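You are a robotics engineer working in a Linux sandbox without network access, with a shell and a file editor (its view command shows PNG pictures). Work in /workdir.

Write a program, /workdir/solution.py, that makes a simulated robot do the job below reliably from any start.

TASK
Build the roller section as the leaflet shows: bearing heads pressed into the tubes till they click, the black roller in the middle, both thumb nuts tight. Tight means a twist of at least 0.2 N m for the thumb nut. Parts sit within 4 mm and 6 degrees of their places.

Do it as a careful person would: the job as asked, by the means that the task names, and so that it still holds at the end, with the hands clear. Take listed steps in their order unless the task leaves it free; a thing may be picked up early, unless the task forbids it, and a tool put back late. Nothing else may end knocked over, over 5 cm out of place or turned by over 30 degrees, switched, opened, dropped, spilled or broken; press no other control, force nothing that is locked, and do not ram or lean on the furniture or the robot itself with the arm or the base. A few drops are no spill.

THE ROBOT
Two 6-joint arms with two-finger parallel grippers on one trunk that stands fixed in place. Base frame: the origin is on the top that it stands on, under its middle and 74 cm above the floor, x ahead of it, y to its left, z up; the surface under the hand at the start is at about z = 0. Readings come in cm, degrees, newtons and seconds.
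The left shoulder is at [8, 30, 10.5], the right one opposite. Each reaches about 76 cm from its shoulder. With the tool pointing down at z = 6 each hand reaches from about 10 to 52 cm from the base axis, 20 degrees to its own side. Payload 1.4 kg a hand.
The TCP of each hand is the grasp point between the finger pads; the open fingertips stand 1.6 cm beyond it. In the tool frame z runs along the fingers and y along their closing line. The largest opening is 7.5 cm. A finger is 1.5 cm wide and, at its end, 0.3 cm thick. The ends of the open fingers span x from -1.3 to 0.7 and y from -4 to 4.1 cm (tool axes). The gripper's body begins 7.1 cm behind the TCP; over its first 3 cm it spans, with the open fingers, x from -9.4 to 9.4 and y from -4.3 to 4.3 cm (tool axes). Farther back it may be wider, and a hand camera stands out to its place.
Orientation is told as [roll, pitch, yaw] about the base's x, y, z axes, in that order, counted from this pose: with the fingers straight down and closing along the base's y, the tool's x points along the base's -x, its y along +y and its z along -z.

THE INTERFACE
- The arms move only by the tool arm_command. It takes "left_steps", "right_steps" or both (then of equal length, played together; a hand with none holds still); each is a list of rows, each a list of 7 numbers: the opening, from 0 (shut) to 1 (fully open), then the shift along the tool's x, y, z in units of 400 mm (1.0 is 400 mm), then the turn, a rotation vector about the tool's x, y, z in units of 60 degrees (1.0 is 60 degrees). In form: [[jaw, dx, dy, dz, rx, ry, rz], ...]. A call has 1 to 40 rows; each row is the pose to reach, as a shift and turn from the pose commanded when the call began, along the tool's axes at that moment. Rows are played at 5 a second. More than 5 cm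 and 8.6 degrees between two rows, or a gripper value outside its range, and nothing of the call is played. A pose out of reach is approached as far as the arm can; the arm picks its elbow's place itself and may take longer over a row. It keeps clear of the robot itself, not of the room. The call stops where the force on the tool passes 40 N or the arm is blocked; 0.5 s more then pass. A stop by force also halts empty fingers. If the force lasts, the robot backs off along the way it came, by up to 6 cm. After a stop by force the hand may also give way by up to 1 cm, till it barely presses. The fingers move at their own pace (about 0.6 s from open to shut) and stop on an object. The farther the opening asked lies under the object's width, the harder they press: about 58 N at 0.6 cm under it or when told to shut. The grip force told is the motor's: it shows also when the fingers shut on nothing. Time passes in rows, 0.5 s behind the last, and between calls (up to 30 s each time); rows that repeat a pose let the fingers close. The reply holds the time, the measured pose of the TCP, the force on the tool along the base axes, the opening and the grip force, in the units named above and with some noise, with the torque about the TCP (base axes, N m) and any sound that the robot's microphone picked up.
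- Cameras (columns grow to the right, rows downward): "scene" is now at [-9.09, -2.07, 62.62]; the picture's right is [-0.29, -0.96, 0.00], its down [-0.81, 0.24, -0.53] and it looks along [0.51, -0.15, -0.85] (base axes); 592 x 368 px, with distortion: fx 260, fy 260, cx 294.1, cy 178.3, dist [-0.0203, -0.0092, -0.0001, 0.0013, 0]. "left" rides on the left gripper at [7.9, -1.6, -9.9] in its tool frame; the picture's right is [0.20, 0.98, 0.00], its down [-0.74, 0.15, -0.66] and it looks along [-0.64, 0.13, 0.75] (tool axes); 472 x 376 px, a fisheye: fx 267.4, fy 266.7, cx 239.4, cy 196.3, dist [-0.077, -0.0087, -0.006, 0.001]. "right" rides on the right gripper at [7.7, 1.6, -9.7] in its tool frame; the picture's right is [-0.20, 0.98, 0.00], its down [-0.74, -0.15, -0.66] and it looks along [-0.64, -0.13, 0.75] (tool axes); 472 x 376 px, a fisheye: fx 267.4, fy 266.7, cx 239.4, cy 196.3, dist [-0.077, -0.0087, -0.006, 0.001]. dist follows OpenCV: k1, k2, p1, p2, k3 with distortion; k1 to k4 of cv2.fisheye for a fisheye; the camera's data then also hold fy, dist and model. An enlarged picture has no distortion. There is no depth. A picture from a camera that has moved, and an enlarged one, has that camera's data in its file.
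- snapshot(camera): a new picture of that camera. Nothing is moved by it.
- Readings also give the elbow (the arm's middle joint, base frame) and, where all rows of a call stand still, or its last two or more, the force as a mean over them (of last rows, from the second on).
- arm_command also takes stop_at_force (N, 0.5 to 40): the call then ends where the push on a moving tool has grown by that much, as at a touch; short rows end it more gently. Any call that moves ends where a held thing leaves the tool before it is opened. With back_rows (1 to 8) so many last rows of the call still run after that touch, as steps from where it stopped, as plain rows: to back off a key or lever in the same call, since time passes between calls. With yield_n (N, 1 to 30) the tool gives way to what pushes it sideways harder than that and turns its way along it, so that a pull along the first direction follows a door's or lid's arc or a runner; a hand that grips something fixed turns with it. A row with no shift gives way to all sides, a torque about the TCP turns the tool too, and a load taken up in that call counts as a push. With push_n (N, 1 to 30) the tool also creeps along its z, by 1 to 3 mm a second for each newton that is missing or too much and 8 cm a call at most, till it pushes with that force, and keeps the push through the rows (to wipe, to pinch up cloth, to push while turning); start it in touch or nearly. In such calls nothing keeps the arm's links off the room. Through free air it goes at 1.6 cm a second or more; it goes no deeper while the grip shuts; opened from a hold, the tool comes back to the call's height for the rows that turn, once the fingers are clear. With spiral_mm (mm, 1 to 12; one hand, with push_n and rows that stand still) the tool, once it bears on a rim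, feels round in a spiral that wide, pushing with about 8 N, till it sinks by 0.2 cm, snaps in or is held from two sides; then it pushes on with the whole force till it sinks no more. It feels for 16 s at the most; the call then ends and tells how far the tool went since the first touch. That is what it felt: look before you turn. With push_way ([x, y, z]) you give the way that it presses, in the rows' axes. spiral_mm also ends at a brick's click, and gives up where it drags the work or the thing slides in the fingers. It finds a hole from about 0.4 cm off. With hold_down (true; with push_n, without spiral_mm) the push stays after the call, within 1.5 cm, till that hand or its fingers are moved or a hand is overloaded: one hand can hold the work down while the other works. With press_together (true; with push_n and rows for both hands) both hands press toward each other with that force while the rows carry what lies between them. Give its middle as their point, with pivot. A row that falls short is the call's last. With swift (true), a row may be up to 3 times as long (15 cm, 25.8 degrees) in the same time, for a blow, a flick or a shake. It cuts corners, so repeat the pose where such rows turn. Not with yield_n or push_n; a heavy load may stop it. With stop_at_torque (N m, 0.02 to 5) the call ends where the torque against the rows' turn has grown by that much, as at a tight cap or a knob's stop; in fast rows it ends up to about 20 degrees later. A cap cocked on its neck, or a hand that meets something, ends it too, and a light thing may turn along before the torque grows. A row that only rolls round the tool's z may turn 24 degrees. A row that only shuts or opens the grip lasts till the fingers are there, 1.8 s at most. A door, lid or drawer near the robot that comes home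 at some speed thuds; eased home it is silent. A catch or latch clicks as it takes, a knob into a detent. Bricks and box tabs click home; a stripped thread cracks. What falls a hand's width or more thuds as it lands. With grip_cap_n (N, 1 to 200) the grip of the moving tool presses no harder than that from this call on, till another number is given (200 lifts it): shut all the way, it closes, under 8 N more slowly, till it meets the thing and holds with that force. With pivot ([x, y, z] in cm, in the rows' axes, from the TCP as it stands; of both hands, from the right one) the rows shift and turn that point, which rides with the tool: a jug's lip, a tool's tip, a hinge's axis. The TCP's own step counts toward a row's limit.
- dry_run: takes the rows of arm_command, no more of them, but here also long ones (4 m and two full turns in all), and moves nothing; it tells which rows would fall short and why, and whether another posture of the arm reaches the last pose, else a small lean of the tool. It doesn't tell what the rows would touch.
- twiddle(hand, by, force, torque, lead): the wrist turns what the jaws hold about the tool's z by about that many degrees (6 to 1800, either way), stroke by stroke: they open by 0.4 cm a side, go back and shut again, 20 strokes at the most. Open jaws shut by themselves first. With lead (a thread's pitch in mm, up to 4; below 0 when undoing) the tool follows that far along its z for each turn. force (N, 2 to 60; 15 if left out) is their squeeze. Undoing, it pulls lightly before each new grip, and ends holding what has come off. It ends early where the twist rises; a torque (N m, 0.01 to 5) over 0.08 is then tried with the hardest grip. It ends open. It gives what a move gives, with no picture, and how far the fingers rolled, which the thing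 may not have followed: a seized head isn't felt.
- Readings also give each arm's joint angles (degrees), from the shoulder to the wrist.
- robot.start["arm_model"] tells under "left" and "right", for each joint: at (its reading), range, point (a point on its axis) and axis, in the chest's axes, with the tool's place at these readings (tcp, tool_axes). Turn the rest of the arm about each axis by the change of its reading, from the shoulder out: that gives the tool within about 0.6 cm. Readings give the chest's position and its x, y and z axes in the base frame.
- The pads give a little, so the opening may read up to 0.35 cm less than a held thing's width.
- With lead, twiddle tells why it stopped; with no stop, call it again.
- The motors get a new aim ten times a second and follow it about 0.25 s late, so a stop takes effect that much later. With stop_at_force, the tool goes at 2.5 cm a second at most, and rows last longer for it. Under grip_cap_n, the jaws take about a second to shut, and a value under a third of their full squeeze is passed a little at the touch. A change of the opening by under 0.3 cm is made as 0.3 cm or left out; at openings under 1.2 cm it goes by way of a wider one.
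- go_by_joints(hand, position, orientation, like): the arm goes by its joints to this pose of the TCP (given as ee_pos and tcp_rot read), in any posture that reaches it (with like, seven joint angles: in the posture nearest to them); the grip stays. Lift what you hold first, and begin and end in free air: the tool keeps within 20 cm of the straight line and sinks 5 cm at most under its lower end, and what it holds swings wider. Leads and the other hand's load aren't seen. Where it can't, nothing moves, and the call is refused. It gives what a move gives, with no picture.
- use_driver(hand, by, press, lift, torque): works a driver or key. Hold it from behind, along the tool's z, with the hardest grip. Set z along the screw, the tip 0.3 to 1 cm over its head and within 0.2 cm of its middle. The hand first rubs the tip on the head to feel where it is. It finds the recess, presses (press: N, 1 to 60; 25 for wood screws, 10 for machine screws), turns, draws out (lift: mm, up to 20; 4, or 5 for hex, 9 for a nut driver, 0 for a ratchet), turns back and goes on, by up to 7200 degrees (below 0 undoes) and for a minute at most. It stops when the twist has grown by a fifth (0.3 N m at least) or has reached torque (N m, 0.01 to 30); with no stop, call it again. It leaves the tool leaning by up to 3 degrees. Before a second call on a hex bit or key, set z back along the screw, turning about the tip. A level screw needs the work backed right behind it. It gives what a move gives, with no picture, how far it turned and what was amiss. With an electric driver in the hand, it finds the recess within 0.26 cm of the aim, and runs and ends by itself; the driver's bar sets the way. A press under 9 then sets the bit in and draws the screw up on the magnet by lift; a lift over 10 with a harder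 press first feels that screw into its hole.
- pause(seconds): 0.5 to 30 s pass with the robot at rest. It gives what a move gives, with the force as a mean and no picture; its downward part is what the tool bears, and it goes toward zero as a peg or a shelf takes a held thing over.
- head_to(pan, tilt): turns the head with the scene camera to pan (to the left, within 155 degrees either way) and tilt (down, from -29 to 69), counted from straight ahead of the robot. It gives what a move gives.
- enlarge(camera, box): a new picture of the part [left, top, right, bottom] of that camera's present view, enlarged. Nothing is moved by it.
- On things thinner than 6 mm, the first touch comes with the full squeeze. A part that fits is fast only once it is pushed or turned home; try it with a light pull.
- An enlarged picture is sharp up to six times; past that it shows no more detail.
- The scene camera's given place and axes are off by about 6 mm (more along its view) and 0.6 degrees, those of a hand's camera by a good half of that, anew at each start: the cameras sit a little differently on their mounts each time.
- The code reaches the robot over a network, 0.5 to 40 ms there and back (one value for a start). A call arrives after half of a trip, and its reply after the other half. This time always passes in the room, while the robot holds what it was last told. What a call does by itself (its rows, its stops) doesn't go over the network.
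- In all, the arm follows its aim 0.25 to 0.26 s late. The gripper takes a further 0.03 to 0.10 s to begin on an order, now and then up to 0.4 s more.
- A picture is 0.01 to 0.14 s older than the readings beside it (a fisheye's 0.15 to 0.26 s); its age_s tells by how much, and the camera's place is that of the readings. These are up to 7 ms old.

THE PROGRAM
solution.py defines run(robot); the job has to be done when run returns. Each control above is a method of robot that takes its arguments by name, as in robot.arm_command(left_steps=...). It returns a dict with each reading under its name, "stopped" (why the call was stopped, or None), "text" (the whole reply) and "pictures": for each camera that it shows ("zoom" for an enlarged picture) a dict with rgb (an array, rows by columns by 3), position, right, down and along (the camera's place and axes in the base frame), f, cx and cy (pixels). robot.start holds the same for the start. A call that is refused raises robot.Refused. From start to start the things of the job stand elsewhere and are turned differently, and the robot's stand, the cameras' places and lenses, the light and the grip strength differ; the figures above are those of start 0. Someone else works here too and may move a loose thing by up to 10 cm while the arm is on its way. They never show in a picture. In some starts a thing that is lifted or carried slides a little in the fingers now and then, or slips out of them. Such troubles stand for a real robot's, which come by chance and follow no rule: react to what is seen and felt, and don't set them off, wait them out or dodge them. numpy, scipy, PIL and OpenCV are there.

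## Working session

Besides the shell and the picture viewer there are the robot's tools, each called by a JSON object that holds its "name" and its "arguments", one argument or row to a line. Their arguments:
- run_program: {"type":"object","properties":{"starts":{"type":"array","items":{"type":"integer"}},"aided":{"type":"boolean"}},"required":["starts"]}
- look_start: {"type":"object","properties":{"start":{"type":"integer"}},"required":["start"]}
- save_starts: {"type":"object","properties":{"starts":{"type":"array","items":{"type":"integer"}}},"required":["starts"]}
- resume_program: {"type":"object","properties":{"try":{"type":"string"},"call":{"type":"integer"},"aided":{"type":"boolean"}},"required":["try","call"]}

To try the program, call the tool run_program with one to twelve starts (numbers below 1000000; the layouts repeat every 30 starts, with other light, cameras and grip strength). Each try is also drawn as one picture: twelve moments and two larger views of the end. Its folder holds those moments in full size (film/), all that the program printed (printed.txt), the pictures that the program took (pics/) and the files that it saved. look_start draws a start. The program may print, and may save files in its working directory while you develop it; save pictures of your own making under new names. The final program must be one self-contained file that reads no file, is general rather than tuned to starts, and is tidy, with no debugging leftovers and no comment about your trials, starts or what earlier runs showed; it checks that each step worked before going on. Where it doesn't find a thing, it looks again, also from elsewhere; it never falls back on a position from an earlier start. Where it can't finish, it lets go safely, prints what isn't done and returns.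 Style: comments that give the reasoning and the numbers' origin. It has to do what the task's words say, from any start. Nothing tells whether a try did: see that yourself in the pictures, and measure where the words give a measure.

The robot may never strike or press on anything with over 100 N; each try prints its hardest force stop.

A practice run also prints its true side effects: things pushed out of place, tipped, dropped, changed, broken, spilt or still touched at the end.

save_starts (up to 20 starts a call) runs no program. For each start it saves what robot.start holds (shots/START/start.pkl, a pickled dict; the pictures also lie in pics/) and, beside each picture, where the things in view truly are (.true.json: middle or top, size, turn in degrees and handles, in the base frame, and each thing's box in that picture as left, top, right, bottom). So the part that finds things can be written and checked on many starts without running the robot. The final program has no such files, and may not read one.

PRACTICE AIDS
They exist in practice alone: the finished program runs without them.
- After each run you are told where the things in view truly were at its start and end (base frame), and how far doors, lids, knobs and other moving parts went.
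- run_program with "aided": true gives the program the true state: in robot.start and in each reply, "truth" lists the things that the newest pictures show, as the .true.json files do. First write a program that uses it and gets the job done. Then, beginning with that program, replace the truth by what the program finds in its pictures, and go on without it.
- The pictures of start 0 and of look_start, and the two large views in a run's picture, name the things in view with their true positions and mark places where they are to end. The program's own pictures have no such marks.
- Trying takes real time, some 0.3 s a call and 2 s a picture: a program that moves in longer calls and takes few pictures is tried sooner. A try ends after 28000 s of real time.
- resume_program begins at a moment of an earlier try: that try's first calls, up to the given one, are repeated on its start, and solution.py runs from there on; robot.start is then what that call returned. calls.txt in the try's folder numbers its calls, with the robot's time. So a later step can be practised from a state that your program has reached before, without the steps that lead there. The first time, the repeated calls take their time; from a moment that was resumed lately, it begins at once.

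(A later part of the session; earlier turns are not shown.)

```bash
cd /workdir; cat src/p1*.py src/p3*.py src/p5_*.py
```

```text
# ---------------------------------------------------------------- poses

def pose(place=(0, 0, 0), turn=(0, 0, 0)):
    """Poses from places and rotation vectors; both may be arrays of them."""
    place, turn = np.broadcast_arrays(np.asarray(place, float), np.asarray(turn, float))
    out = np.zeros(place.shape[:-1] + (4, 4))
    out[..., :3, :3] = Rotation.from_rotvec(turn.reshape(-1, 3).copy()).as_matrix().reshape(turn.shape + (3,))
    out[..., :3, 3] = place
    out[..., 3, 3] = 1
    return out


def spin(axis, angles):
    return pose(turn=np.multiply.outer(angles, axis))


def inverse(T):
    return np.linalg.inv(T)


def carry(T, points):
    """Points (n x 3) given in the frame T, in the outer frame; T may be an array of poses."""
    return points @ np.swapaxes(T[..., :3, :3], -1, -2) + T[..., None, :3, 3]


def rotvec(R):
    return Rotation.from_matrix(R.reshape(-1, 3, 3)).as_rotvec().reshape(R.shape[:-2] + (3,))


def nudged(T, step):
    """T shifted by step[:3] and turned about its own origin by step[3:], in the outer axes."""
    out = pose(turn=step[..., 3:]) @ T
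    out[..., :3, 3] = T[..., :3, 3] + step[..., :3]
    return out


def gap(T, base):
    """The step that nudges base to T."""
    turn = rotvec(T[..., :3, :3] @ np.swapaxes(base[..., :3, :3], -1, -2))
    return np.concatenate([T[..., :3, 3] - base[..., :3, 3], turn], -1)


def shifted(T, by):
    return pose(by) @ T


def norm(v):
    return np.sqrt(np.einsum('...i,...i', v, v))


def unit(v):
    return v / (norm(v)[..., None] + 1e-12)


def angle(a, b):
    return np.arccos(np.clip(np.sum(unit(a) * unit(b), -1), -1, 1))


def pointed(T, direction):
    """T turned the shortest way so that its z axis lies along direction."""
    axis = np.cross(T[:3, 2], direction) + 1e-9 * T[:3, 0]
    return nudged(T, np.r_[0, 0, 0, unit(axis) * angle(T[:3, 2], direction)])


def nearest_turn(T, like):
    """T turned about its own z axis so that it is most like another pose."""
    return shifted(pointed(like, T[:3, 2]), T[:3, 3] - like[:3, 3])


def spread(shift, degrees, axes=None):
    """Covariance of a pose from its standard deviations, along the axes of the pose `axes` if given."""
    cov = np.diag(np.r_[np.broadcast_to(shift, 3), np.broadcast_to(degrees, 3) * DEG] ** 2)
    both = np.kron(np.eye(2), np.eye(3) if axes is None else axes[:3, :3])
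    return both @ cov @ both.T


def slopes(function, at, step=1e-4):
    """Jacobian by differences; the derivatives run along the last axis."""
    base = function(at)
    return np.stack([(function(at + step * e) - base) / step for e in np.eye(len(at))], -1)


# ---------------------------------------------------------------- pictures

def camera_pose(picture):
    T = pose(picture['position'])
    T[:3, :3] = Rotation.from_matrix(np.array([picture[k] for k in ('right', 'down', 'along')]).T).as_matrix()
    return T


class Lens:
    """Maps points in a camera's frame to pixels."""

    def __init__(self, picture):
        self.focal = np.array([picture['f'], picture.get('fy', picture['f'])])
        self.centre = np.array([picture['cx'], picture['cy']])
        self.dist = picture.get('dist')
        self.fisheye = picture.get('model') == 'fisheye'
        self.size = np.array(picture['rgb'].shape[1::-1])

    def pixels(self, points):
        flat = points[..., :2] / np.maximum(points[..., 2:], .1)
        radius = norm(flat)[..., None] + 1e-9
        if self.fisheye:
            off = np.arctan(radius)
            flat = flat * off * np.polyval([*self.dist[::-1], 1], off * off) / radius
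        elif self.dist is not None:
            flat = flat * np.polyval([self.dist[1], self.dist[0], 1], np.minimum(radius, 2) ** 2)
        return flat * self.focal + self.centre

    def covers(self, pixels, rim=4):
        inside = ((pixels > rim) & (pixels < self.size - 1 - rim)).all(-1)
        # The fisheye's picture ends in a circle of about 255 px.
        return inside & (norm(pixels - self.centre) < 245) if self.fisheye else inside


GAMMA = 2.2


class View:
    """A picture with the true pose of its camera, prepared for matching edges and colours."""
    BINS = 8

    def __init__(self, picture, T, balls=np.zeros((0, 4))):
        self.lens, self.T, self.balls, self.rgb = Lens(picture), T, balls, picture['rgb']
        red, green, blue = cv2.split(cv2.GaussianBlur(self.rgb.astype(np.float32), (0, 0), 1.2) + 8)
        grey = (red + green + blue) / 3
        # Ratios, so that neither the light's strength nor a shadow matters much.
        light, greenness, untinted = grey / np.median(grey), green / np.maximum(red, blue), np.abs(red - blue) < .3 * grey
        self.colours = {'blue': (blue > 1.45 * red) & (blue > 1.12 * green),
                        'yellow': (red > 1.6 * blue) & (green > 1.4 * blue) & (green > .62 * red),
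                        'top': greenness > 1.07, 'dark': (light < .7) & untinted,
                        # Blackened steel may glint or mirror the top; unlike a shadow on the top it is hardly green.
                        'dim': untinted & ((light < .9) & (greenness < 1.12) | (light < .4))}
        self.colours['plain'] = ~(self.colours['top'] | self.colours['blue'] | (red > 1.6 * blue))
        self.colours['pale'] = self.colours['plain'] & ~self.colours['dark']
        # Colour counts extra: grey metal and the green top can be equally bright.
        planes, self.light = (cv2.GaussianBlur(np.float32(self.rgb) ** power, (0, 0), .8) for power in (1, GAMMA))
        planes += .6 * (planes - planes.mean(2, keepdims=True))
        self.dx, self.dy = (cv2.Sobel(planes, cv2.CV_32F, i, 1 - i) / 8 for i in (1, 0))
        xx, yy, xy = (np.einsum('ijk,ijk->ij', a, b) for a, b in ((self.dx,) * 2, (self.dy,) * 2, (self.dx, self.dy)))
        strength = np.sqrt((xx + yy + np.hypot(xx - yy, 2 * xy)) / 2)
        self.faint = 2.2 * max(np.percentile(strength, 35), .6)
        facing = np.arctan2(2 * xy, xx - yy) / 2
        edges = cv2.Canny(*((20 * strength * f(facing)).astype(np.int16) for f in (np.cos, np.sin)),
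                          20 * self.faint, 32 * self.faint, L2gradient=True) > 0
        bins = facing * self.BINS / np.pi
        self.to_edge = np.stack([cv2.distanceTransform(
            np.uint8(~edges | (np.abs((bins - k + self.BINS / 2) % self.BINS - self.BINS / 2) > .9)), cv2.DIST_L2, 3)
            for k in range(self.BINS)])

    def project(self, T, points):
        return self.lens.pixels(carry(inverse(self.T) @ T, points))

    def scale(self, T):
        """Pixels per cm at T."""
        return self.lens.focal[0] / norm(T[:3, 3] - self.T[:3, 3])

    def shows(self, T, points, others, near=False):
        """Which points are in the picture and hidden neither by the arms nor by other things."""
        if len(points) > 4000:      # to spare memory
            return np.concatenate([self.shows(T, half, others, near) for half in np.array_split(points, 2)])
        eye, world = self.T[:3, 3], carry(T, points)
        keep = self.lens.covers(self.project(T, points))
        reach, centres = norm(world - eye), self.balls[:, :3] - eye
        along = unit(world - eye) @ centres.T
        keep &= ~((norm(centres) ** 2 - along ** 2 < (1.4 * self.balls[:, 3]) ** 2)
                  & (along > 2 * self.balls[:, 3]) & (along < reach[:, None])).any(1)
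        for other in others:
            local = carry(inverse(other.T), np.vstack([eye, world]))
            keep &= ~other.shape.hides(local[0], local[1:], shrink=-.1 if near else .1)
        return keep

    def edges(self, shape, T, others=(), hidden=False):
        """The edge points of a shape at T that should show, and their normals in the picture."""
        points, ways = shape.outline((inverse(T) @ self.T)[:3, 3])
        keep = slice(None) if hidden else self.shows(T, points, others)
        along = unit(self.project(T, points[keep] + .01 * ways[keep]) - self.project(T, points[keep]))
        return points[keep], along[:, ::-1] * (1, -1)

    def patches(self, shape, T, others=(), hidden=False):
        """The points on the coloured faces of a shape at T that should show, and their colours."""
        eye = (inverse(T) @ self.T)[:3, 3]
        pick = np.flatnonzero(shape.tints.astype(bool))
        pick = pick[::1 + len(pick) // 200]
        pick = pick[~shape.hides(eye, shape.skin[pick] + .05 * unit(eye - shape.skin[pick]), shrink=0)]
        if not hidden:
            pick = pick[self.shows(T, shape.skin[pick], others)]
        return shape.skin[pick], shape.tints[pick]

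    def sample(self, maps, pixels, *first):
        u, v = (np.clip(np.rint(pixels[..., i]).astype(int), 0, self.lens.size[i] - 1) for i in (0, 1))
        return maps[(*first, v, u)]

    def bins(self, normals):
        return np.rint(np.arctan2(normals[:, 1], normals[:, 0]) * self.BINS / np.pi).astype(int) % self.BINS

    def colour_share(self, T, points, tints):
        pixels = self.project(T, points)
        return sum(self.sample(self.colours[tint], pixels[..., tints == tint, :]).sum(-1)
                   for tint in set(tints)) / max(len(tints), 1)

    def offsets(self, pixels, normals, reach):
        """How far along its normal each point lies from the nearest edge of its direction; 99 with none in reach."""
        def profile(image, steps):
            where = pixels[:, None] + steps[..., None] * normals[:, None]
            return cv2.remap(image, np.float32(where), None, cv2.INTER_CUBIC, borderMode=cv2.BORDER_REPLICATE)

        steps = np.arange(-np.ceil(reach) - 1, np.ceil(reach) + 2)
        dx, dy = profile(self.dx, steps), profile(self.dy, steps)
        nx, ny = normals.T[:, :, None, None]
        across, along = norm(dx * nx + dy * ny), norm(dy * nx - dx * ny)
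        before, here, after = across[:, :-2], across[:, 1:-1], across[:, 2:]
        peak = (here >= before) & (here > after) & (here > self.faint) & (along[:, 1:-1] < .6 * here)
        peak &= here > .25 * across.max(1, keepdims=True)
        found = np.where(peak, steps[1:-1] + .5 * (after - before) / np.maximum(2 * here - before - after, 1e-6), 99)
        found = found[np.arange(len(found)), np.abs(found).argmin(1)]
        # A lens blurs light, not grey values; in these an edge lies toward its dark side, and dark things look small.
        steps = np.arange(-11, 12) / 4
        light = profile(self.light, found[:, None] + steps)
        rise = norm(np.float64(light[:, 6:] - light[:, :-6])) ** 8 + 1e-9
        return found + rise @ steps[3:-3] / rise.sum(1)


SURE = .9      # a match of the right thing scores 1 to 1.4, a chance one seldom reaches this


class Sight:
    """A shape's pose as fitted to a picture, with its covariance and the share of edges and colours that agree."""

    def __init__(self, T, cov, edges=0., weakest=0., colour=0., count=0):
        self.T, self.cov, self.edges, self.colour, self.count = T, cov, edges, colour, count
        self.weakest = weakest      # the share among the edges of the direction that agrees least
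        self.score = edges + .5 * min(colour, .8)
        self.clear = self.score > SURE or edges > .6        # from close by, steel takes the colour of what it mirrors


def sensitivity(view, T, points, normals):
    """Pixels that each edge point moves along its normal for a step of the pose."""
    moved = view.project(nudged(T, np.vstack([np.zeros(6), 1e-4 * np.eye(6)])), points)
    return np.einsum('kni,ni->nk', moved[1:] - moved[0], normals) / 1e-4


def anneal(view, shape, guess, cov, others):
    """Search the poses that cov allows for the one whose edges and colours match best, from coarse to fine."""
    root = np.linalg.cholesky(cov)
    blur = max(view.scale(guess) * shape.size / 40, 1.5)
    crowd, best = None, guess
    while True:
        points, normals = view.edges(shape, best, others)
        if len(points) < 8:
            return best
        pick = RANDOM.permutation(len(points))[:90]
        points, normals = points[pick], normals[pick]
        patch, tints = (a[::3] for a in view.patches(shape, best, others))
        # Steps are drawn so that each moves the edges by about the present blur.
        effect = sensitivity(view, best, points, normals) @ root / blur
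        stiffness = np.eye(6) + effect.T @ effect / len(points)
        if crowd is None:
            crowd = RANDOM.normal(size=(int(np.clip(60 * np.sqrt(np.linalg.det(stiffness)), 200, 12000)), 6))
            crowd[0] = 0
        else:
            steps = RANDOM.normal(size=(400, 6)) @ np.linalg.cholesky(np.linalg.inv(stiffness)).T
            crowd = np.vstack([crowd, crowd[RANDOM.integers(len(crowd), size=400)] + .6 * steps])
        poses = nudged(guess, crowd @ root.T)
        near = view.sample(view.to_edge, view.project(poses, points), view.bins(normals))
        merit = (1 / (1 + (near / blur) ** 2)).mean(1) + .4 * view.colour_share(poses, patch, tints)
        order = np.argsort(.002 * norm(crowd) ** 2 - merit)
        crowd, best = crowd[order[:25]], poses[order[0]]
        if blur < 1.2:
            return best
        blur *= .78


def fit(view, shape, guess, cov, others=(), search=True):
    """The most likely pose of a shape in a view, given a guess with its covariance."""
    T = anneal(view, shape, guess, cov, others) if search else guess
    prior = np.linalg.inv(cov)
    # Edges are found to about 0.4 px, and the shapes are true to about 0.015 cm.
    noise = np.hypot(.4, .015 * view.scale(T))
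    for width in noise * np.array([4, 3, 2.5, 2, 2, 2]):
        points, normals = view.edges(shape, T, others)
        if len(points) < 8:
            return Sight(guess, cov)
        miss = view.offsets(view.project(T, points), normals, 2 * width)
        effect = sensitivity(view, T, points, normals)
        # Neighbouring points err together, so all of them count as 30 at the most.
        weight = np.maximum(1 - (miss / (2 * width)) ** 2, 0) ** 2 * min(1, 30 / len(points)) / noise ** 2
        known = prior + effect.T @ (weight[:, None] * effect)
        T = nudged(T, np.linalg.solve(known, effect.T @ (weight * miss) - prior @ gap(T, guess)))
    agree = 1 / (1 + (miss / (2 * noise)) ** 4)
    shares = np.linalg.eigvals(np.linalg.solve(normals.T @ normals + np.eye(2), normals.T @ (agree[:, None] * normals)))
    return Sight(T, np.linalg.inv(known), agree.mean(), shares.real.min(),
                 view.colour_share(T, *view.patches(shape, T, others)), len(points))


TOP_COLOUR = np.array([98, 124, 100])


def stitched(tiles, focal=1000):
    """One picture from enlarged tiles that share a camera pose."""
    lenses = [Lens(tile) for tile in tiles]
    corners = np.array([(np.array([(0, 0), lens.size - 1]) - lens.centre) / lens.focal for lens in lenses]) * focal
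    centre = -np.floor(corners.min((0, 1)))
    size = np.ceil(corners.max((0, 1)) + centre).astype(int)
    rgb, filled = np.zeros((size[1], size[0], 3), np.float32), np.zeros(size[::-1], bool)
    for tile, lens in zip(tiles, lenses):
        grow = focal / lens.focal
        warp = np.c_[np.diag(grow), centre - grow * lens.centre], tuple(size), None
        layer = cv2.warpAffine(np.float32(tile['rgb']), *warp, cv2.INTER_CUBIC, cv2.BORDER_REPLICATE)
        inside = cv2.warpAffine(np.ones(lens.size[::-1], np.uint8), *warp, cv2.INTER_NEAREST) > 0
        if (inside & filled).any():     # each tile has its own exposure
            layer *= np.median((rgb[inside & filled] + 1) / (layer[inside & filled] + 1))
        rgb[~filled] = layer[~filled]
        filled |= inside
    rgb *= TOP_COLOUR / np.median(rgb, (0, 1))      # the top fills most of it: this undoes the light's cast
    return {'rgb': np.uint8(np.clip(rgb, 0, 255)), 'f': focal, 'cx': centre[0], 'cy': centre[1]}


# ---------------------------------------------------------------- finding things in the survey

class Thing:
    def __init__(self, shape, T):
        self.shape, self.T = shape, T
        self.cradles = []       # of a board: where tubes can lie on it, in its own frame

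    @property
    def kind(self):
        return KINDS.get(self.shape)

    @property
    def name(self):
        return self.kind.name if self.kind else 'frame'

    def distance(self, points):
        return self.shape.distance(carry(inverse(self.T), points))

    def bounds(self):
        middle, half = self.middle(), np.abs(self.T[:3, :3]) @ (self.shape.high - self.shape.low) / 2
        return middle - half, middle + half

    def skin(self):
        return carry(self.T, self.shape.skin)

    def sunk(self, other):
        """Whether it lies deeper in another thing than an error of sight explains."""
        return other.distance(self.skin()).min() < -.7

    def middle(self):
        return carry(self.T, self.shape.middle[None])[0]


GRID_STEP = .25
GRID = np.stack(np.meshgrid(np.arange(-10, 70, GRID_STEP), np.arange(-85, 70, GRID_STEP), indexing='ij'), -1)
TOP_AREA = np.array([(2, -68), (57, 52)])      # the part of the top that is searched


def attitudes(tilts, step, turn=360, rolls=(0,)):
    """Orientations in which a thing may lie: its z axis tilted and turned about the vertical, in degrees."""
    return [spin(Z, yaw * DEG) @ spin(Y, tilt * DEG) @ spin(Z, roll * DEG) for tilt in tilts for roll in rolls
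            for yaw in (np.arange(0, turn, step) if tilt % 180 else [0])]


def resting(shape, attitude, place, floor):
    """The pose with the shape's middle over a place and its lowest point on a floor."""
    points = carry(attitude, np.vstack([shape.points, shape.skin]))
    middle = carry(attitude, shape.middle[None])[0]
    return shifted(attitude, np.r_[place[:2] - middle[:2], floor - points[:, 2].min()])


def match_map(view, shape, ways, floor, known):
    """For each orientation and each place of the grid, how well the shape's edges and colours match there.

    The picture is first laid onto the level plane through the shape's middle. In that plane the shape looks
    the same all over a block of 14 cm, so one template serves a whole block.
    """
    eye, level = view.T[:3, 3], floor + Thing(shape, resting(shape, ways[0], 0 * Z, 0)).middle()[2]
    pixels = view.project(pose(level * Z), np.dstack([GRID, 0 * GRID[..., 0]]))
    blur = view.lens.focal[0] / (1.25 * eye[2]) * (.13 + .008 * shape.size)
    maps = np.float32(1 / (1 + (view.sample(view.to_edge, pixels, slice(None)) / blur) ** 2))
    colour = view.sample(view.colours[next(filter(None, shape.tints))], pixels) & view.lens.covers(pixels)
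    spots = np.argwhere(colour)
    colour[tuple(spots.T)] = view.shows(pose(level * Z), np.c_[GRID[colour], np.zeros(len(spots))], known, near=True)
    stands_out = np.float32(colour) - cv2.blur(np.float32(colour), (int(2 * shape.size / GRID_STEP),) * 2)
    side = int(14 / GRID_STEP)
    windows = np.lib.stride_tricks.sliding_window_view(np.concatenate([maps, stands_out[None]]), (side, side), (1, 2))
    scores = np.zeros((len(ways),) + colour.shape, np.float16)
    first, last = ((TOP_AREA - GRID[0, 0]) / GRID_STEP).astype(int)
    for i in range(first[0], last[0], side):
        for j in range(first[1], last[1], side):
            if colour[i - 4:i + side + 4, j - 4:j + side + 4].sum() < 30:
                continue
            place = GRID[i + side // 2, j + side // 2]
            for k, way in enumerate(ways):
                T = resting(shape, way, place, floor)
                points, normals = view.edges(shape, T, hidden=True)
                patch = view.patches(shape, T, hidden=True)[0]
                # The edges across the main direction count as much as those along it, or any straight rim would match.
                main, bins = np.abs(normals @ np.linalg.eigh(normals.T @ normals)[1][:, 1]) > .7, view.bins(normals)
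                for points, layers in ((points[main], bins[main]), (points[~main], bins[~main]), (patch, [view.BINS] * len(patch))):
                    pick = np.linspace(0, len(points) - 1, min(len(points), 32)).astype(int)
                    rays = carry(T, points[pick]) - eye
                    cells = ((eye + rays * (level - eye[2]) / rays[:, 2:])[:, :2] - place) / GRID_STEP + (i, j)
                    cells = np.clip(np.rint(cells).astype(int), 0, np.array(windows.shape[1:3]) - 1)
                    found = windows[np.array(layers, int)[pick], cells[:, 0], cells[:, 1]]
                    scores[k, i:i + side, j:j + side] += .5 * found.sum(0) / max(len(pick), 1)
    return scores


def find(view, shape, ways, count, known, cov, floor=BOARD_TOP / 2):
    """Up to `count` things of a shape in the view, best first, leaving out what is known already."""
    scores = match_map(view, shape, ways, floor, known)
    best = np.float32(scores.max(0))
    peaks = np.argwhere((best >= cv2.dilate(best, np.ones((7, 7)))) & (best > .5))
    things = []
    for rank, (i, j) in enumerate(peaks[np.argsort(-best[tuple(peaks.T)])][:2 * count + 5]):
        near, tried, top = scores[:, i - 2:i + 3, j - 2:j + 3].max((1, 2)), [], 0
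        for k in np.argsort(-near):
            # The map tells little of how a small thing lies, so at the best places many ways are tried.
            enough = len(tried) >= (30 if rank < count and top < SURE + .15 else 4)
            if not enough and near[k] > near.max() - .25 and all(norm(gap(ways[k], way)) > 10 * DEG for way in tried):
                tried.append(ways[k])
                sight = fit(view, shape, resting(shape, ways[k], GRID[i, j], floor), cov, known)
                thing = Thing(shape, sight.T)
                shown = sight.count / len(view.edges(shape, sight.T, hidden=True)[0])
                thing.score, thing.cov = (sight.score - .5 * (sight.edges - sight.weakest)) * shown ** .2, sight.cov
                if not any(thing.sunk(other) for other in known if BOARD not in (shape, other.shape)):
                    things.append(thing)
                    top = max(top, thing.score)
    found = []
    for thing in sorted(things, key=lambda thing: -thing.score):
        # What fills the same part of the picture as a better match is the same thing.
        if view.shows(np.eye(4), 2 * thing.skin() - view.T[:3, 3], found).mean() > .5:
            found.append(thing)
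    return found[:count]


def laid_flat(T, eye):
    """A pose moved along the line of sight onto the top, and made level."""
    return pose(eye + (T[:3, 3] - eye) * eye[2] / (eye[2] - T[2, 3]), np.arctan2(T[1, 0], T[0, 0]) * Z)


def level(view, flats, things):
    """Correct the camera's pose, given to 0.6 cm and 0.6 degrees, so that the flat things stand on the top."""
    def residuals(step):
        out = [step / np.repeat([.6, .6 * DEG], 3)]
        for thing in flats:
            T = nudged(view.T, step) @ inverse(view.T) @ thing.T
            root = np.linalg.cholesky((thing.cov + spread(.05, .2))[2:5, 2:5])
            out.append(np.linalg.solve(root, [T[2, 3], -T[1, 2], T[0, 2]]))
        return np.concatenate(out)

    camera = nudged(view.T, least_squares(residuals, np.zeros(6), loss='soft_l1').x)
    for thing in things:
        thing.T = camera @ inverse(view.T) @ thing.T
    for thing in flats:
        thing.T = laid_flat(thing.T, camera[:3, 3])
    view.T = camera


def set_down(thing, eye, supports):
    """A picture tells a distance poorly: move the thing along the line of sight, up to 2.5 cm, till it rests."""
    ray = unit(thing.middle() - eye)
    points = carry(thing.T, np.vstack([thing.shape.points, thing.shape.skin]))
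    shifts = np.arange(-2.5, 2.5, .05)
    moved = points + np.multiply.outer(shifts, ray)[:, None]
    free = np.min([moved[..., 2]] + [support.distance(moved) for support in supports], (0, 2)) > 0
    touches = shifts[:-1][free[:-1] & ~free[1:]]
    if len(touches):
        thing.T = shifted(thing.T, min(touches, key=abs) * ray)
```

```bash
cd /workdir; cat src/p4*.py; cat dev/dbg.py dev/x0.py; cat tmp/ed1.py; cat tmp/w.py; ls tmp dev
```

```text
# ---------------------------------------------------------------- an arm's geometry

JOINTS = [0, 1, 3, 4, 5, 6]     # the third of the seven readings is no joint
STRETCHED = np.array([0, 0, 90, 0, 90, 0]) * DEG    # readings with the upper arm upright and all else level
AXES = np.array([Z, Y, Y, Y, Z, X])
LEVEL_TOOL = spin(Y, 90 * DEG)
OPEN = 7.5


def finger_balls():
    """Balls (x, y, z, radius) that fill one finger, y counted from its pad; a wedge that widens toward -x."""
    balls = []
    for z in (1.44, .9, .3, -.3, -1., -1.7, -2.6, -3.6, -4.7, -5.8, -6.8):
        radius = np.interp(z, (-6.8, -1.6, 1.4), (1.35, .33, .16))
        back = np.interp(z, (-6.8, -3.8, -1.6, 0, 1.4), (-9.4, -4.6, -2.3, -1.2, -.65))
        count = int(np.ceil((.7 - back) / max(2 * radius, .55)))
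        balls += [(x, radius, z, radius) for x in np.linspace(back + radius, .7 - radius, count)]
    return np.array(balls)


FINGER = finger_balls()
PALM = np.array([(x, y, -8.4, 1.4) for x in np.linspace(-8.2, -.4, 4) for y in np.linspace(-3.1, 3.1, 4)]
                + [(-4.4, 0, -12, 3.3), (-4.4, 0, -15.5, 3.6), (-8, 0, -11.5, 2.)])


class Chain:
    """Closed-form kinematics of an arm: a waist, three parallel hinges, a side swing and a roll."""

    def __init__(self, start, hand):
        model = start['arm_model'][hand]
        points = np.vstack([np.array(model['point'])[JOINTS], model['tcp']]) + start['chest position']
        axes = unit(np.array(model['axis'])[JOINTS])
        for i, change in enumerate(STRETCHED - np.array(model['at'])[JOINTS] * DEG):
            turn = spin(axes[i], change)
            points[i + 1:] = carry(turn, points[i + 1:] - points[i]) + points[i]
            axes[i + 1:] = carry(turn, axes[i + 1:])
        # The arms mirror each other, so some joints count the other way.
        self.signs = np.sign(np.sum(axes * AXES, 1))
        self.limits = np.sort((np.array(model['range'])[JOINTS] * DEG - STRETCHED[:, None]) * self.signs[:, None])
        self.foot = pose(points[0] * (X + Y))
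        wrist = np.array([points[4, 0], points[0, 1], points[3, 2]])
        self.links = np.diff([self.foot[:3, 3], *points[1:4], wrist, points[6]], axis=0) * (X + Z)
        tool = self.tool_reading(start, hand)
        self.mount = inverse(tool) @ camera_pose(start['pictures'][hand])
        eye = self.mount[:3, 3]
        self.stalk = np.array([(*(eye - 1.2 * self.mount[:3, 2]), 1.7)]
                              + [(*p, .9) for p in between(eye - 2 * Z, (-2, 0, -13), 2.)])

    @staticmethod
    def tool_reading(reply, hand):
        T = pose(reply[hand + '_ee_pos'])
        T[:3, :3] = Rotation.from_euler('xyz', reply[hand + '_tcp_rot'], degrees=True).as_matrix() * (-1, 1, -1)
        return T

    def frames(self, q):
        """The frames behind the six joints, and the tool's."""
        T, out = self.foot, []
        for i, (link, axis) in enumerate(zip([0 * Z, *self.links[:4], 0 * Z], AXES)):
            T = T @ pose(link, np.multiply.outer(q[..., i], axis))
            out.append(T)
        return out + [T @ pose(self.links[4]) @ LEVEL_TOOL]

    def forward(self, q):
        return self.frames(q)[-1]

    def backward(self, T):
        """Joint angles for tool poses, elbow up; NaN out of reach. Limits are not looked at."""
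        T = inverse(self.foot) @ T
        R = T[..., :3, :3] @ LEVEL_TOOL[:3, :3].T
        wrist = T[..., :3, 3] - R @ self.links[4]
        waist = np.arctan2(wrist[..., 1], wrist[..., 0])
        M = spin(Z, -waist)[..., :3, :3] @ R
        pitch = np.arctan2(-M[..., 2, 0], M[..., 0, 0])
        # In the arm's plane, as complex numbers x - iz, a turn about y is a multiplication.
        shoulder, upper, fore, last = self.links[:4] @ (1, 0, -1j)
        goal = norm(wrist[..., :2]) - 1j * wrist[..., 2] - last * np.exp(1j * pitch) - shoulder
        cosine = (abs(goal) ** 2 - abs(upper) ** 2 - abs(fore) ** 2) / (2 * abs(upper * fore))
        elbow = np.where(abs(cosine) < .995, np.arccos(np.clip(cosine, -1, 1)), np.nan) - np.angle(fore / upper)
        lean = np.angle(goal * np.conj(upper + fore * np.exp(1j * elbow)))
        return np.stack([waist, lean, elbow, pitch - lean - elbow, np.arcsin(np.clip(M[..., 1, 0], -1, 1)),
                         np.arctan2(-M[..., 1, 2], M[..., 1, 1])], -1)

    def slack(self, q):
        """The angle left to the nearest joint limit; negative beyond one."""
        return np.nan_to_num(np.minimum(q - self.limits[:, 0], self.limits[:, 1] - q).min(-1), nan=-9)

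    def torques(self, q, point, force, twist=0 * Z):
        """Joint torques (N m) that make the hand exert a twist (N m), and a force at a point of the tool frame."""
        frames = self.frames(q)
        at = carry(frames[6], np.array([point], float))[..., 0, :]
        return np.stack([np.sum(T[..., :3, :3] @ axis * (np.cross((at - T[..., :3, 3]) / 100, force) + twist), -1)
                         for T, axis in zip(frames, AXES)], -1)

    def hand_balls(self, width):
        finger = FINGER + (0, width / 2, 0, 0)
        return np.vstack([finger, finger * (1, -1, 1, 1), PALM, self.stalk])

    def balls(self, q, width):
        """Balls (x, y, z, radius) that fill the fingers, the palm and the links, in that order."""
        frames = self.frames(q)
        parts = [(frames[6], self.hand_balls(width)),
                 (frames[3], np.array([(0, 0, 0, 4.3), (4, 0, 1, 4), (7.4, 0, 4, 3.8), (7.4, 0, 7, 3.8)])),
                 (frames[2], np.array([(0, 0, 0, 5)] + [(x, 0, 5.5, 4.2) for x in range(3, 23, 4)])),
                 (frames[1], np.array([(0, 0, z, 4.8) for z in range(20, -4, -4)]))]
        return np.concatenate([np.concatenate([carry(T, b[:, :3]), np.broadcast_to(b[:, 3:], q.shape[:-1] + (len(b), 1))], -1)
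                               for T, b in parts], -2)


# ---- development only
import pickle as _pk, time as _tm, traceback as _tb
np.set_printoptions(precision=2,suppress=True,linewidth=220)
_out=open('out.txt','w'); _S={'t':0,'n':0,'truth':None,'p':0}; _LOG=[]; _VIEWS=[]; _FITS=[]
def note(*a):
    _out.write(f"[{_S['n']}|{_S['t']:.0f}] "+' '.join(f'{x:.2f}' if isinstance(x,(float,np.floating)) else str(x) for x in a)+'\n'); _out.flush()
class _Proxy:
    def __init__(s,robot): s._r=robot; s.start=robot.start; s.Refused=robot.Refused; _LOG.append(('start',{},_strip(robot.start))); _S['truth']=robot.start.get('truth')
    def __getattr__(s,name):
        def f(**k):
            _S['n']+=1
            try: r=getattr(s._r,name)(**k)
            except s.Refused as e:
                note('REFUSED',name,str(e)[:300]); _LOG.append((name,k,{'refused':str(e)})); raise
            _S['t']=r.get('time_s',_S['t']); _S['truth']=r.get('truth',_S['truth']); _LOG.append((name,k,_strip(r)))
            ex=[l for l in r['text'].split('\n') if l and not l.startswith(('left_','right_','time_s','chest','head pan')) and 'joints allow a turn' not in l]
            _S['p']+=len(r.get('pictures') or {})
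            if name not in('snapshot','enlarge') and ex and not (len(ex)==1 and len(ex[0])<0): note('  >',name,' / '.join(ex)[:400])
            return r
        return f
def _strip(r): return {k:({c:{a:(b.shape if a=='rgb' else b) for a,b in p.items()} for c,p in v.items()} if k=='pictures' else v) for k,v in r.items()}
_vi=View.__init__
def _vinit(s,picture,T,balls=np.zeros((0,4))):
    _vi(s,picture,T,balls); s.id=len(_VIEWS); p=dict(picture)
    if 'position' not in p: cv2.imwrite(f'survey{s.id}.png',p['rgb'][...,::-1]); p['rgb']=f'survey{s.id}.png'
    else: p['rgb']=_S['p']
    _VIEWS.append((p,T,balls.astype(np.float32)))
View.__init__=_vinit
for _k,_l in (('STEEL',STEEL),('BLACK',BLACK)):
    for _i,_s in enumerate(_l): _s.key=f'{_k}[{_i}]'
for _k in ('FRAME','HEAD','GUIDE','NUT','BOARD','BLOCK','STUD_END','LEAFLET','LEAFLET_FOOT'): globals()[_k].key=_k
def true_of(thing,T=None):
    m=carry(thing.T if T is None else T,thing.shape.middle[None])[0]; n={'steel tube':'steel','black tube':'rubber'}.get(thing.kind.name,thing.kind.name) if thing.kind else 'roller frame'
    c=[t for t in _S['truth'] or [] if n in t['name'] and 'centre' in t]
    return (min(c,key=lambda t:norm(np.array(t['centre'])-m)),m) if c else (None,m)
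def true_error(thing,T=None):
    t,m=true_of(thing,T)
    return '' if t is None else f"err{(m-t['centre']).round(2)} t{t['tilt']}"
class _P(_pk.Pickler):
    def persistent_id(s,o):
        if isinstance(o,Shape) and hasattr(o,'key'): return o.key
        if isinstance(o,_Proxy): return 'robot'
def checkpoint(job,label=''):
    r=job.reply; job.reply={k:v for k,v in r.items() if k!='pictures'}; note('CHECKPOINT',label)
    with open(f"ck{_S['n']}.pkl",'wb') as f: _P(f).dump(job)
    job.reply=r
def restore(robot,blob):
    import io,base64,zlib
    class U(_pk.Unpickler):
        def persistent_load(s,k): return robot if k=='robot' else eval(k)
        def find_class(s,m,n): return globals()[n] if isinstance(globals().get(n),type) and not m.startswith(('numpy','scipy')) else super().find_class(m,n)
    return U(io.BytesIO(zlib.decompress(base64.b64decode(blob)))).load()
import sys as _sys,types as _ty
_m=_sys.modules['_sol']=_ty.ModuleType('_sol')
for _k,_v in list(globals().items()):
    if isinstance(_v,type) and _v.__module__==globals().get('__name__','builtins'): _v.__module__='_sol'; setattr(_m,_k,_v)
def _name(shape):
    if isinstance(shape,Assembly): return f'ASM({len(shape.parts)-1})'
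    return getattr(shape,'key',None) or next((k for k,v in globals().items() if v is shape),None)
_fit=fit
def fit(view,shape,guess,cov,others=(),search=True):
    s=_fit(view,shape,guess,cov,others,search)
    if isinstance(_VIEWS[view.id][0]['rgb'],int): _FITS.append(dict(view=view.id,n=_S['n'],shape=_name(shape),guess=guess,cov=cov,others=[(_name(o.shape),o.T) for o in others],T=s.T,edges=s.edges,colour=s.colour,count=s.count,search=search))
    return s
_EXTRA={'follow':[]}
_follow=Arm.follow
def _f(s,path,pace=1.,force=0*Z):
    w0=s.way.copy(); _follow(s,path,pace,force); q=s.q()
    _EXTRA['follow'].append(dict(n=_S['n'],hand=s.hand,q0=path[0],goal=path[-1],q=q,way=s.way.copy(),way0=w0,burden=s.burden(q),load=s.load(q),lag=s.aim-s.motors,trim=s.trim.copy(),pace=pace,force=force,sure=s.aim_sure,
        held=s.held.name if s.held else '',miss=gap(s.true.forward(q),s.true.forward(path[-1])),last=path[-1]-refined(path)[-4:][0],by=_sys._getframe(1).f_code.co_name))
Arm.follow=_f
RESUME=globals().get('RESUME')
_run=run
def run(robot):
    t=_tm.time()
    try: _run(_Proxy(robot))
    except BaseException: note(_tb.format_exc()); print(_tb.format_exc()[-600:])
    finally:
        note('real',_tm.time()-t,'cpu',_tm.process_time()); _pk.dump(dict(log=_LOG,views=_VIEWS,fits=_FITS,extra=_EXTRA),open('dbg.pkl','wb'))
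import re
def sub(f,a,b,n=1):
    p=f'/workdir/src/{f}'; s=open(p).read(); assert s.count(a)>=1,(f,a); assert n==0 or s.count(a)==n,(f,a,s.count(a)); open(p,'w').write(s.replace(a,b))
import sys,pickle,json,time,glob
for f in sorted(glob.glob('/workdir/src/p[0-9]*.py')): exec(compile(open(f).read(),f,'exec'))
src=open('/workdir/tmp/v.py').read(); exec(src[src.index('np.set_print'):])
def note(*a): print(*[f'{x:.2f}' if isinstance(x,(float,np.floating)) else x for x in a])
class Run:
    def __init__(s,name):
        s.dir=glob.glob(f'/workdir/runs/{name}*')[0] if not glob.glob(f'/workdir/runs/{name}') else f'/workdir/runs/{name}'; d=pickle.load(open(s.dir+'/dbg.pkl','rb')); s.__dict__.update(d); s.start=int(s.dir.split('start')[1].split('_')[0])
    def picture(s,i):
        p=dict(s.views[i][0]); n=p['rgb']
        f=s.dir+'/'+n if isinstance(n,str) else sorted((f for f in glob.glob(f'{s.dir}/pics/*.png') if '/000_' not in f),key=lambda f:int(f.split('/')[-1].split('_')[0]))[n-1]
        p['rgb']=cv2.imread(f)[...,::-1].copy(); return p
    def view(s,i): return View(s.picture(i),*s.views[i][1:])
    def start_reply(s):
        r=dict(s.log[0][2]); r['pictures']={c:dict(p,rgb=np.zeros(p['rgb'],np.uint8)) for c,p in r['pictures'].items()}; return r
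    def cell(s):
        class R: start=s.start_reply(); Refused=KeyError
        return Cell(R)
    def shape(s,n): return eval(n)
    def show(s,f,size=450,**k):
        v=s.view(f['view']); return overlay(v,[(s.shape(f['shape']),f['T'])],others=[O(s.shape(n),T) for n,T in f['others'] if n],size=size,label=f"{f['n']} {f['shape']} {f['edges']:.2f} {f['colour']:.2f} {f['count']}",**k)
def tiles_of(d,first=0,n=8):
    fs=sorted(glob.glob(d+'/pics/*_zoom.png'),key=lambda f:int(f.split('/')[-1].split('_')[0]))[first:first+n]
    return [dict(json.load(open(f[:-3]+'json')),rgb=cv2.imread(f)[...,::-1].copy()) for f in fs]
def surveys(names):
    for name in names:
        d=f'/workdir/runs/{name}'; t=tiles_of(d); R=Run(name); yield R.start,View(stitched(t),camera_pose(t[0]),R.views[0][2])
SURVEYS=['013_start0','013_start2','013_start8','013_start14','013_start17','013_start18','012_start13']

def ASM(n): return Assembly([(FRAME,pose())]+[st[1:] for st in STEPS[:n]])
import re
def run_surveys(R):
    """(view index, last call before, steps done, frame pose)"""
    txt=open(R.dir+'/out.txt').read(); done=[(int(a),int(b)) for a,b in re.findall(r"\[(\d+)\|\d+\] CHECKPOINT done (\d)",txt)]
    fr=re.findall(r"\[(\d+)\|\d+\] frame [\d.]+ \[(.*?)\] \[(.*?)\]",txt); calls=[]; k=0
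    for i,(n,a,r) in enumerate(R.log):
        if n=='enlarge' and a['camera']=='scene':
            k+=1
            if k%8==0: calls.append(i)
    idx=[i for i,v in enumerate(R.views) if isinstance(v[0]['rgb'],str)]; out=[]
    for i,n in zip(idx,calls):
        f=[f for f in fr if int(f[0])<=n]; p,x=(np.array(a.split(),float) for a in f[-1][1:])
        out.append((i,n,max([0]+[b for a,b in done if a<n]),pose(p*(1,1,0),np.arctan2(x[1],x[0])*Z)))
    return out
dev:
base0.py
base1.py
cam.py
dbg.py
e1.py
e2.py
e3.py
e4.py
e5.py
e6.py
kin.py
x0.py
x1.py
x10.py
x2.py
x3.py
x4.py
x5.py
x6.py
x7.py
x8.py
x9.py

tmp:
a.txt
a1.py
a2.py
a3.py
a4.py
a5.py
a6.py
a7.py
b.txt
b1.py
b2.py
b3.py
b4.py
b5.py
b6.py
b7.py
b8.py
c1.py
cal0.py
d1.py
d2.py
d3.py
d4.py
d5.py
d6.py
d7.py
d8.py
d9.py
e1.py
e2.py
e3.py
e4.py
e5.py
e_a.py
e_b.py
e_c.py
e_d.py
e_e.py
e_f.py
ed1.py
f1.py
f2.py
f3.py
fa.txt
fake.py
fb.txt
fits.py
fv.pkl
g1.py
g2.py
g3.py
g4.py
h1.py
h2.py
h3.py
i1.py
i2.py
i3.py
i4.py
i5.py
i6.py
i7.py
i8.py
inv0.pkl
inv13.pkl
inv14.pkl
inv17.pkl
inv18.pkl
inv2.pkl
inv8.pkl
j1.py
k1.py
k2.py
k3.py
k4.py
k5.py
k6.py
k7.py
k8.py
k9.py
l1.py
l2.py
l3.py
l4.py
l5.pkl
l5.py
l5.txt
l6.py
l7.py
lib.py
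m.png
m1.py
m2.png
m2.py
m3.py
m4.py
m5.py
ma.png
mb.png
mont.py
o1.txt
o2.txt
ov.pkl
pnp.pkl
pnp2.pkl
reached.npz
seg.pkl
src_028
src_v1
src_v2
tr.py
v.py
w.py
zooms.pkl
```

```bash
cd /workdir; cp -r src tmp/src_030; grep -l "pop" runs/*/out.txt; grep -h -B3 -A1 "pop" runs/030_start44/out.txt | cut -c1-260 | head -30; cat tmp/m3.py; cat tmp/m1.py; cat dev/x10.py; cat tmp/fake.py | head -80
```

```text
runs/028_start15/out.txt
runs/030_start44/out.txt
[411|740]    settle 0.28 [-0.19 -0.19  0.13]
[412|741]    settle 0.23 [-0.16 -0.15 -0.04]
[413|742]    settle 0.22 [-0.16 -0.15 -0.04]
[414|746]   > arm_command heard: pop
[417|748]   sight black tube 0.60 0.80 149 [-0.19 -0.   -0.  ] 4.70 err[-0.9   0.21  0.11] t82
import pickle,sys,numpy as np,glob,re
np.set_printoptions(precision=2,suppress=True,linewidth=200)
# guides' height/tilt when laid, rollers' axial offsets
for d in sorted(glob.glob('runs/028_*')+glob.glob('runs/030_*')):
    try: D=pickle.load(open(d+'/dbg.pkl','rb'))
    except Exception as e: continue
    txt=open(d+'/out.txt').read(); m=re.findall(r"\[(\d+)\|\d+\] CHECKPOINT done 5",txt)
    if not m: continue
    n=int(m[0])+9; tr=D['log'][n][2].get('truth')
    while not tr: n-=1; tr=D['log'][n][2].get('truth')
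    fr=[t for t in tr if t['name']=='roller frame'][0]; a=np.radians(fr['yaw']); ax=np.array([np.cos(a),np.sin(a),0]); c=np.array(fr['centre'])
    print(d, 'guides',[(round(float((t['centre']-c)@ax),2),t['centre'][2],t['tilt']) for t in tr if t['name']=='side guide'],'rollers',[round(float((t['centre']-c)@ax),2) for t in tr if 'tube' in t['name'] and 'board' not in t['name']], 'pop' in txt)
import pickle,sys,numpy as np,glob
np.set_printoptions(precision=2,suppress=True,linewidth=200)
from scipy.spatial.transform import Rotation as R
for d in sorted(glob.glob('runs/029_*')):
    D=pickle.load(open(d+'/dbg.pkl','rb'))
    by={}
    for f in D['fits']:
        if f['shape'] and (f['shape'].startswith('ASM') or f['shape']=='FRAME'): by.setdefault(f['n'],[]).append(f)
    print(d)
    for n,fs in by.items():
        print(' ',n,' | '.join(f"{np.sqrt(f['cov'][0,0]):.2f} e{f['edges']:.2f} c{f['colour']:.2f} {(f['T']-f['guess'])[:3,3]}" for f in fs))
def run(robot):
    global STEPS
    STEPS=STEPS[3:]
    job=Job(robot)
    def tighten(nut,seat): note('skip tighten',true_error(nut))
    job.tighten=tighten
    global checkpoint
    checkpoint=lambda job,label='': note('CHECKPOINT',label)
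    job.build(); job.wind_up(); print('done',job.done)
exec(open('/workdir/tmp/w.py').read())
import traceback
VERB=len(sys.argv)==2; LOG=[]
_note=note
def note(*a):
    if a[0] in('pick','hover','hand over','plans','strokes'): LOG.append(a)
    if VERB and 'settle' not in str(a[0]) and 'sight' not in str(a[0]): _note(f'[{F.t:.0f}]',*a)
def true_error(*a): return ''
def checkpoint(*a): pass
class Fake:
    Refused=KeyError
    def __init__(s,start):
        s.start=start; s.r=dict(start,stopped=None,text=''); s.t=0; s.n=0
    def put(s,a,q):
        T=a.read.forward(q); s.r=dict(s.r); s.r[a.hand+'_ee_pos']=T[:3,3]; s.r[a.hand+'_tcp_rot']=Rotation.from_matrix(T[:3,:3]*(-1,1,-1)).as_euler('xyz',degrees=True); s.r['heard']=''
    def arm_command(s,left_steps=None,right_steps=None,**k):
        a=c.left if left_steps else c.right; rows=np.array(left_steps or right_steps); s.t+=.5+.2*len(rows); s.n+=1
        T=a.read.forward(a.aim)@pose(rows[-1,1:4]*40,rows[-1,4:]*60*DEG); q=a.read.backward(T); q=q-a.load(q)/STIFFNESS
        if not s.pushing: s.put(a,q)
        w=rows[-1,0]*OPEN; s.r[a.hand+'_grip_width']=w if w>0 else s.w[a.hand]-.15
        if s.pushing: s.r=dict(s.r,heard='snap')
        return s.r
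    pushing=False; w={}
    def go_by_joints(s,**k): return s.r
    def pause(s,seconds): s.t+=1; return s.r
FRICTION*=0; LOAD_FRICTION*=0; SAG*=0; PLAY[:]=1e-7
_take=Hands.take
def take(s,arm,thing,grasp,width): F.w[arm.hand]=width; _take(s,arm,thing,grasp,width)
Hands.take=take
_push=Arm.push
def push(s,*a,**k):
    F.pushing=True; r=_push(s,*a,**k); F.pushing=False; return r
Arm.push=push
Cell.sight=lambda s,view,thing,cov: Sight(thing.T,cov,1,1,99)
def lay_nut(s,shape,seat):
    tip = s.frame.T @ shifted(seat, (STUD_TOP - GUIDE_TOP) * Z)
    goal = Goal(tip @ KINDS[shape].turns, s.arms, 1.6, off_upright(6))
    arm = s.fetch(s.handiest(shape, goal), goal); T=s.hover(arm, goal); LOG.append(('pick',arm.hand,'deg',0,angle(arm.tool()[:3,2],-Z)/DEG))
    s.press_on(arm,shifted(T,-.6*Z)); return arm
Job.lay_nut=lay_nut
def stroke(s,arm,path,drags):
    arm.follow(path[:3]); s.held=None; return 2,True
Job.stroke=stroke
_ps=Job.plan_strokes
def ps(s,nut,T,arms):
    for a in arms: F.w[a.hand]=2.62
    return _ps(s,nut,T,arms)
Job.plan_strokes=ps
def look(s,arm,box=None): F.t+=1; return 1
Cell.look=look
def build(s):
    global c,F
    F=Fake(pickle.load(open(f'/workdir/shots/{s}/start.pkl','rb'))); c=Job(F); th=[]
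    for a in c.arms: a.true.foot=nudged(a.read.foot,np.array([.5,0,0,0,-1*DEG,0]))
    for t in truth(s):
        if 'size' not in t: continue
        sh,T=tpose(t)
        if sh is None or any(x.shape is sh and norm(x.T[:3,3]-T[:3,3])<1 for x in th): continue
        if t['tilt']>5 and sh in(HEAD,NUT,GUIDE):
            m=np.array(t['centre']); ax=Z if sh is not GUIDE or t['tilt']<45 else None
            axis=spin(Z,RANDOM.uniform(0,6.3))[:3,0] if sh is not GUIDE else T[:3,2] if t['tilt']>45 else T[:3,1]
            T=pose(m)@spin(axis,t['tilt']*DEG)@pose(-m)@T
        th.append(Thing(sh,T))
    c.frame=[t for t in th if t.shape is FRAME][0]
    if c.frame.T[:3,0]@(1,-.3,0)<0: c.frame.T=c.frame.T@spin(Z,np.pi)
    B=[t for t in th if t.shape is BLACK[0]][0].T[:3,3]*(1,1,0); o=B-(29.9,14,0)
    th=[t for t in th if t.shape is not BOARD]+[Thing(BOARD,pose(o+(37.3,19.8,0))),Thing(BOARD,pose(o+(37.5,-35.5,0))),Thing(BLOCK,pose(o+(43,28,1.2))),Thing(LEAFLET,pose(o+(54.8,-8,0),LEAFLET_LEAN*DEG*Y))]
    c.things=th; c.missing=[]; c.leaflet=th.pop(); [c.note_cradle(t) for t in th if t.shape in(STEEL[0],BLACK[0])]
    inv=pickle.load(open('/workdir/tmp/inv0.pkl','rb')); c.clutter=[Cloud(b+np.r_[o,0]) for b in inv['clutter']]
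    g=np.array([(x,y,0,9.) for x in range(8,50,2) for y in range(-40,40,2)]); c.bare=g
    for a in c.arms: F.put(a,np.array([105*a.side,15,-5,62,0,0])*DEG); a.aim=np.array([105*a.side,15,-5,62,0,0])*DEG
    c.call('pause',seconds=1); return c
def brief():
    o=[]
    for a in LOG:
        if a[0]=='strokes': o.append(f'@{a[1][0].upper()}{a[2]:.0f}/{a[3]:.0f}'); continue
        o.append('|' if a[0]=='plans' else f"{dict(pick='^',hover='v').get(a[0],'>>')}{a[1][0].upper()}{a[2].split()[-1][0]}{a[4] if a[0]=='pick' else a[3]:.0f}")
    LOG.clear(); return ' '.join(o)
for s in map(int,sys.argv[1:]):
    c=build(s); t=time.time()
```

```bash
cd /workdir; ls runs | tail -40; grep -h "heard" runs/03*/out.txt | sed 's/.*heard/heard/' | cut -c1-60 | sort | uniq -c | sort -rn | head; sed -n '/^\[39[0-9]|/,/^\[420|/p' runs/030_start44/out.txt | cut -c1-220 | head -70
```

```text
023_start0
024_start0
025_start0
026_start0
027_start0
027_start13
027_start14
027_start17
027_start18
027_start2
027_start5
027_start8
028_start1
028_start10
028_start11
028_start12
028_start15
028_start16
028_start19
028_start3
028_start4
028_start6
028_start7
028_start9
029_start1
029_start10
029_start11
029_start16
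029_start3
029_start7
030_start30
030_start31
030_start33
030_start34
030_start36
030_start40
030_start41
030_start44
030_start46
030_start48
     56 heard: snap
      4 heard: snap / stops so far: 2
      1 heard: thud / stopped in row 7 (left hand): the held thing l
      1 heard: thud / stopped in row 12 (right hand): the held thing
      1 heard: pop
[390|710]    settle 0.15 [ 0.1  -0.1   0.09]
[391|712]    settle 0.12 [-0.08 -0.    0.08]
[392|713]   took black tube 4.89 5.00 [ 0.03 -0.03 -0.28]
[395|717]   sight black tube 0.87 0.80 189 [ 0.03  0.06 -0.07] 0.17 err[-0.86  0.25  0.22] t91
[395|717] hover right black tube 0.89 [ 24.97 -12.57   4.1 ] [-1.    0.09  0.  ] [ 0.34 -0.03 -0.94]
[398|724]   sight black tube 0.87 0.82 191 [ 0.01 -0.03  0.01] 1.94 err[-0.72  0.17  0.08] t94
[398|724]   sight frame 0.66 0.92 250 [0.11 0.04 0.04] 0.08 err[-0.63  0.27  0.13] t0
[399|728]    settle 0.85 [ 0.74  0.32 -0.55]
[400|729]    settle 0.79 [ 0.67  0.34 -0.38]
[401|730]    settle 0.73 [ 0.62  0.36 -0.11]
[402|731]    settle 0.68 [ 0.59  0.33 -0.07]
[403|732]    settle 0.63 [ 0.55  0.3  -0.07]
[404|733]    settle 0.58 [0.49 0.3  0.04]
[405|734]    settle 0.21 [-0.18 -0.11 -0.06]
[407|735]   sight black tube 0.85 0.84 169 [ 0.03 -0.03  0.09] 6.50 err[-0.73  0.28  0.04] t96
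[407|735]   sight frame 0.69 0.96 211 [0.05 0.11 0.03] 0.07 err[-0.68  0.34  0.12] t0
[407|735]    settle 0.56 [-0.22 -0.05 -0.17]
[408|737]    settle 0.25 [-0.12 -0.16  0.3 ]
[409|738]    settle 0.29 [-0.18 -0.2   0.19]
[410|739]    settle 0.28 [-0.19 -0.19  0.13]
[411|740]    settle 0.28 [-0.19 -0.19  0.13]
[412|741]    settle 0.23 [-0.16 -0.15 -0.04]
[413|742]    settle 0.22 [-0.16 -0.15 -0.04]
[414|746]   > arm_command heard: pop
[417|748]   sight black tube 0.60 0.80 149 [-0.19 -0.   -0.  ] 4.70 err[-0.9   0.21  0.11] t82
[417|748]   descent black tube [ 0.02 -0.03  1.79  0.14 -0.01 -0.04] [-1.6, -1.6, 5.0]
[420|754]   sight black tube 0.46 0.73 186 [ 0.5  -0.1  -0.09] 0.48 err[-0.33  0.24  0.07] t89
```

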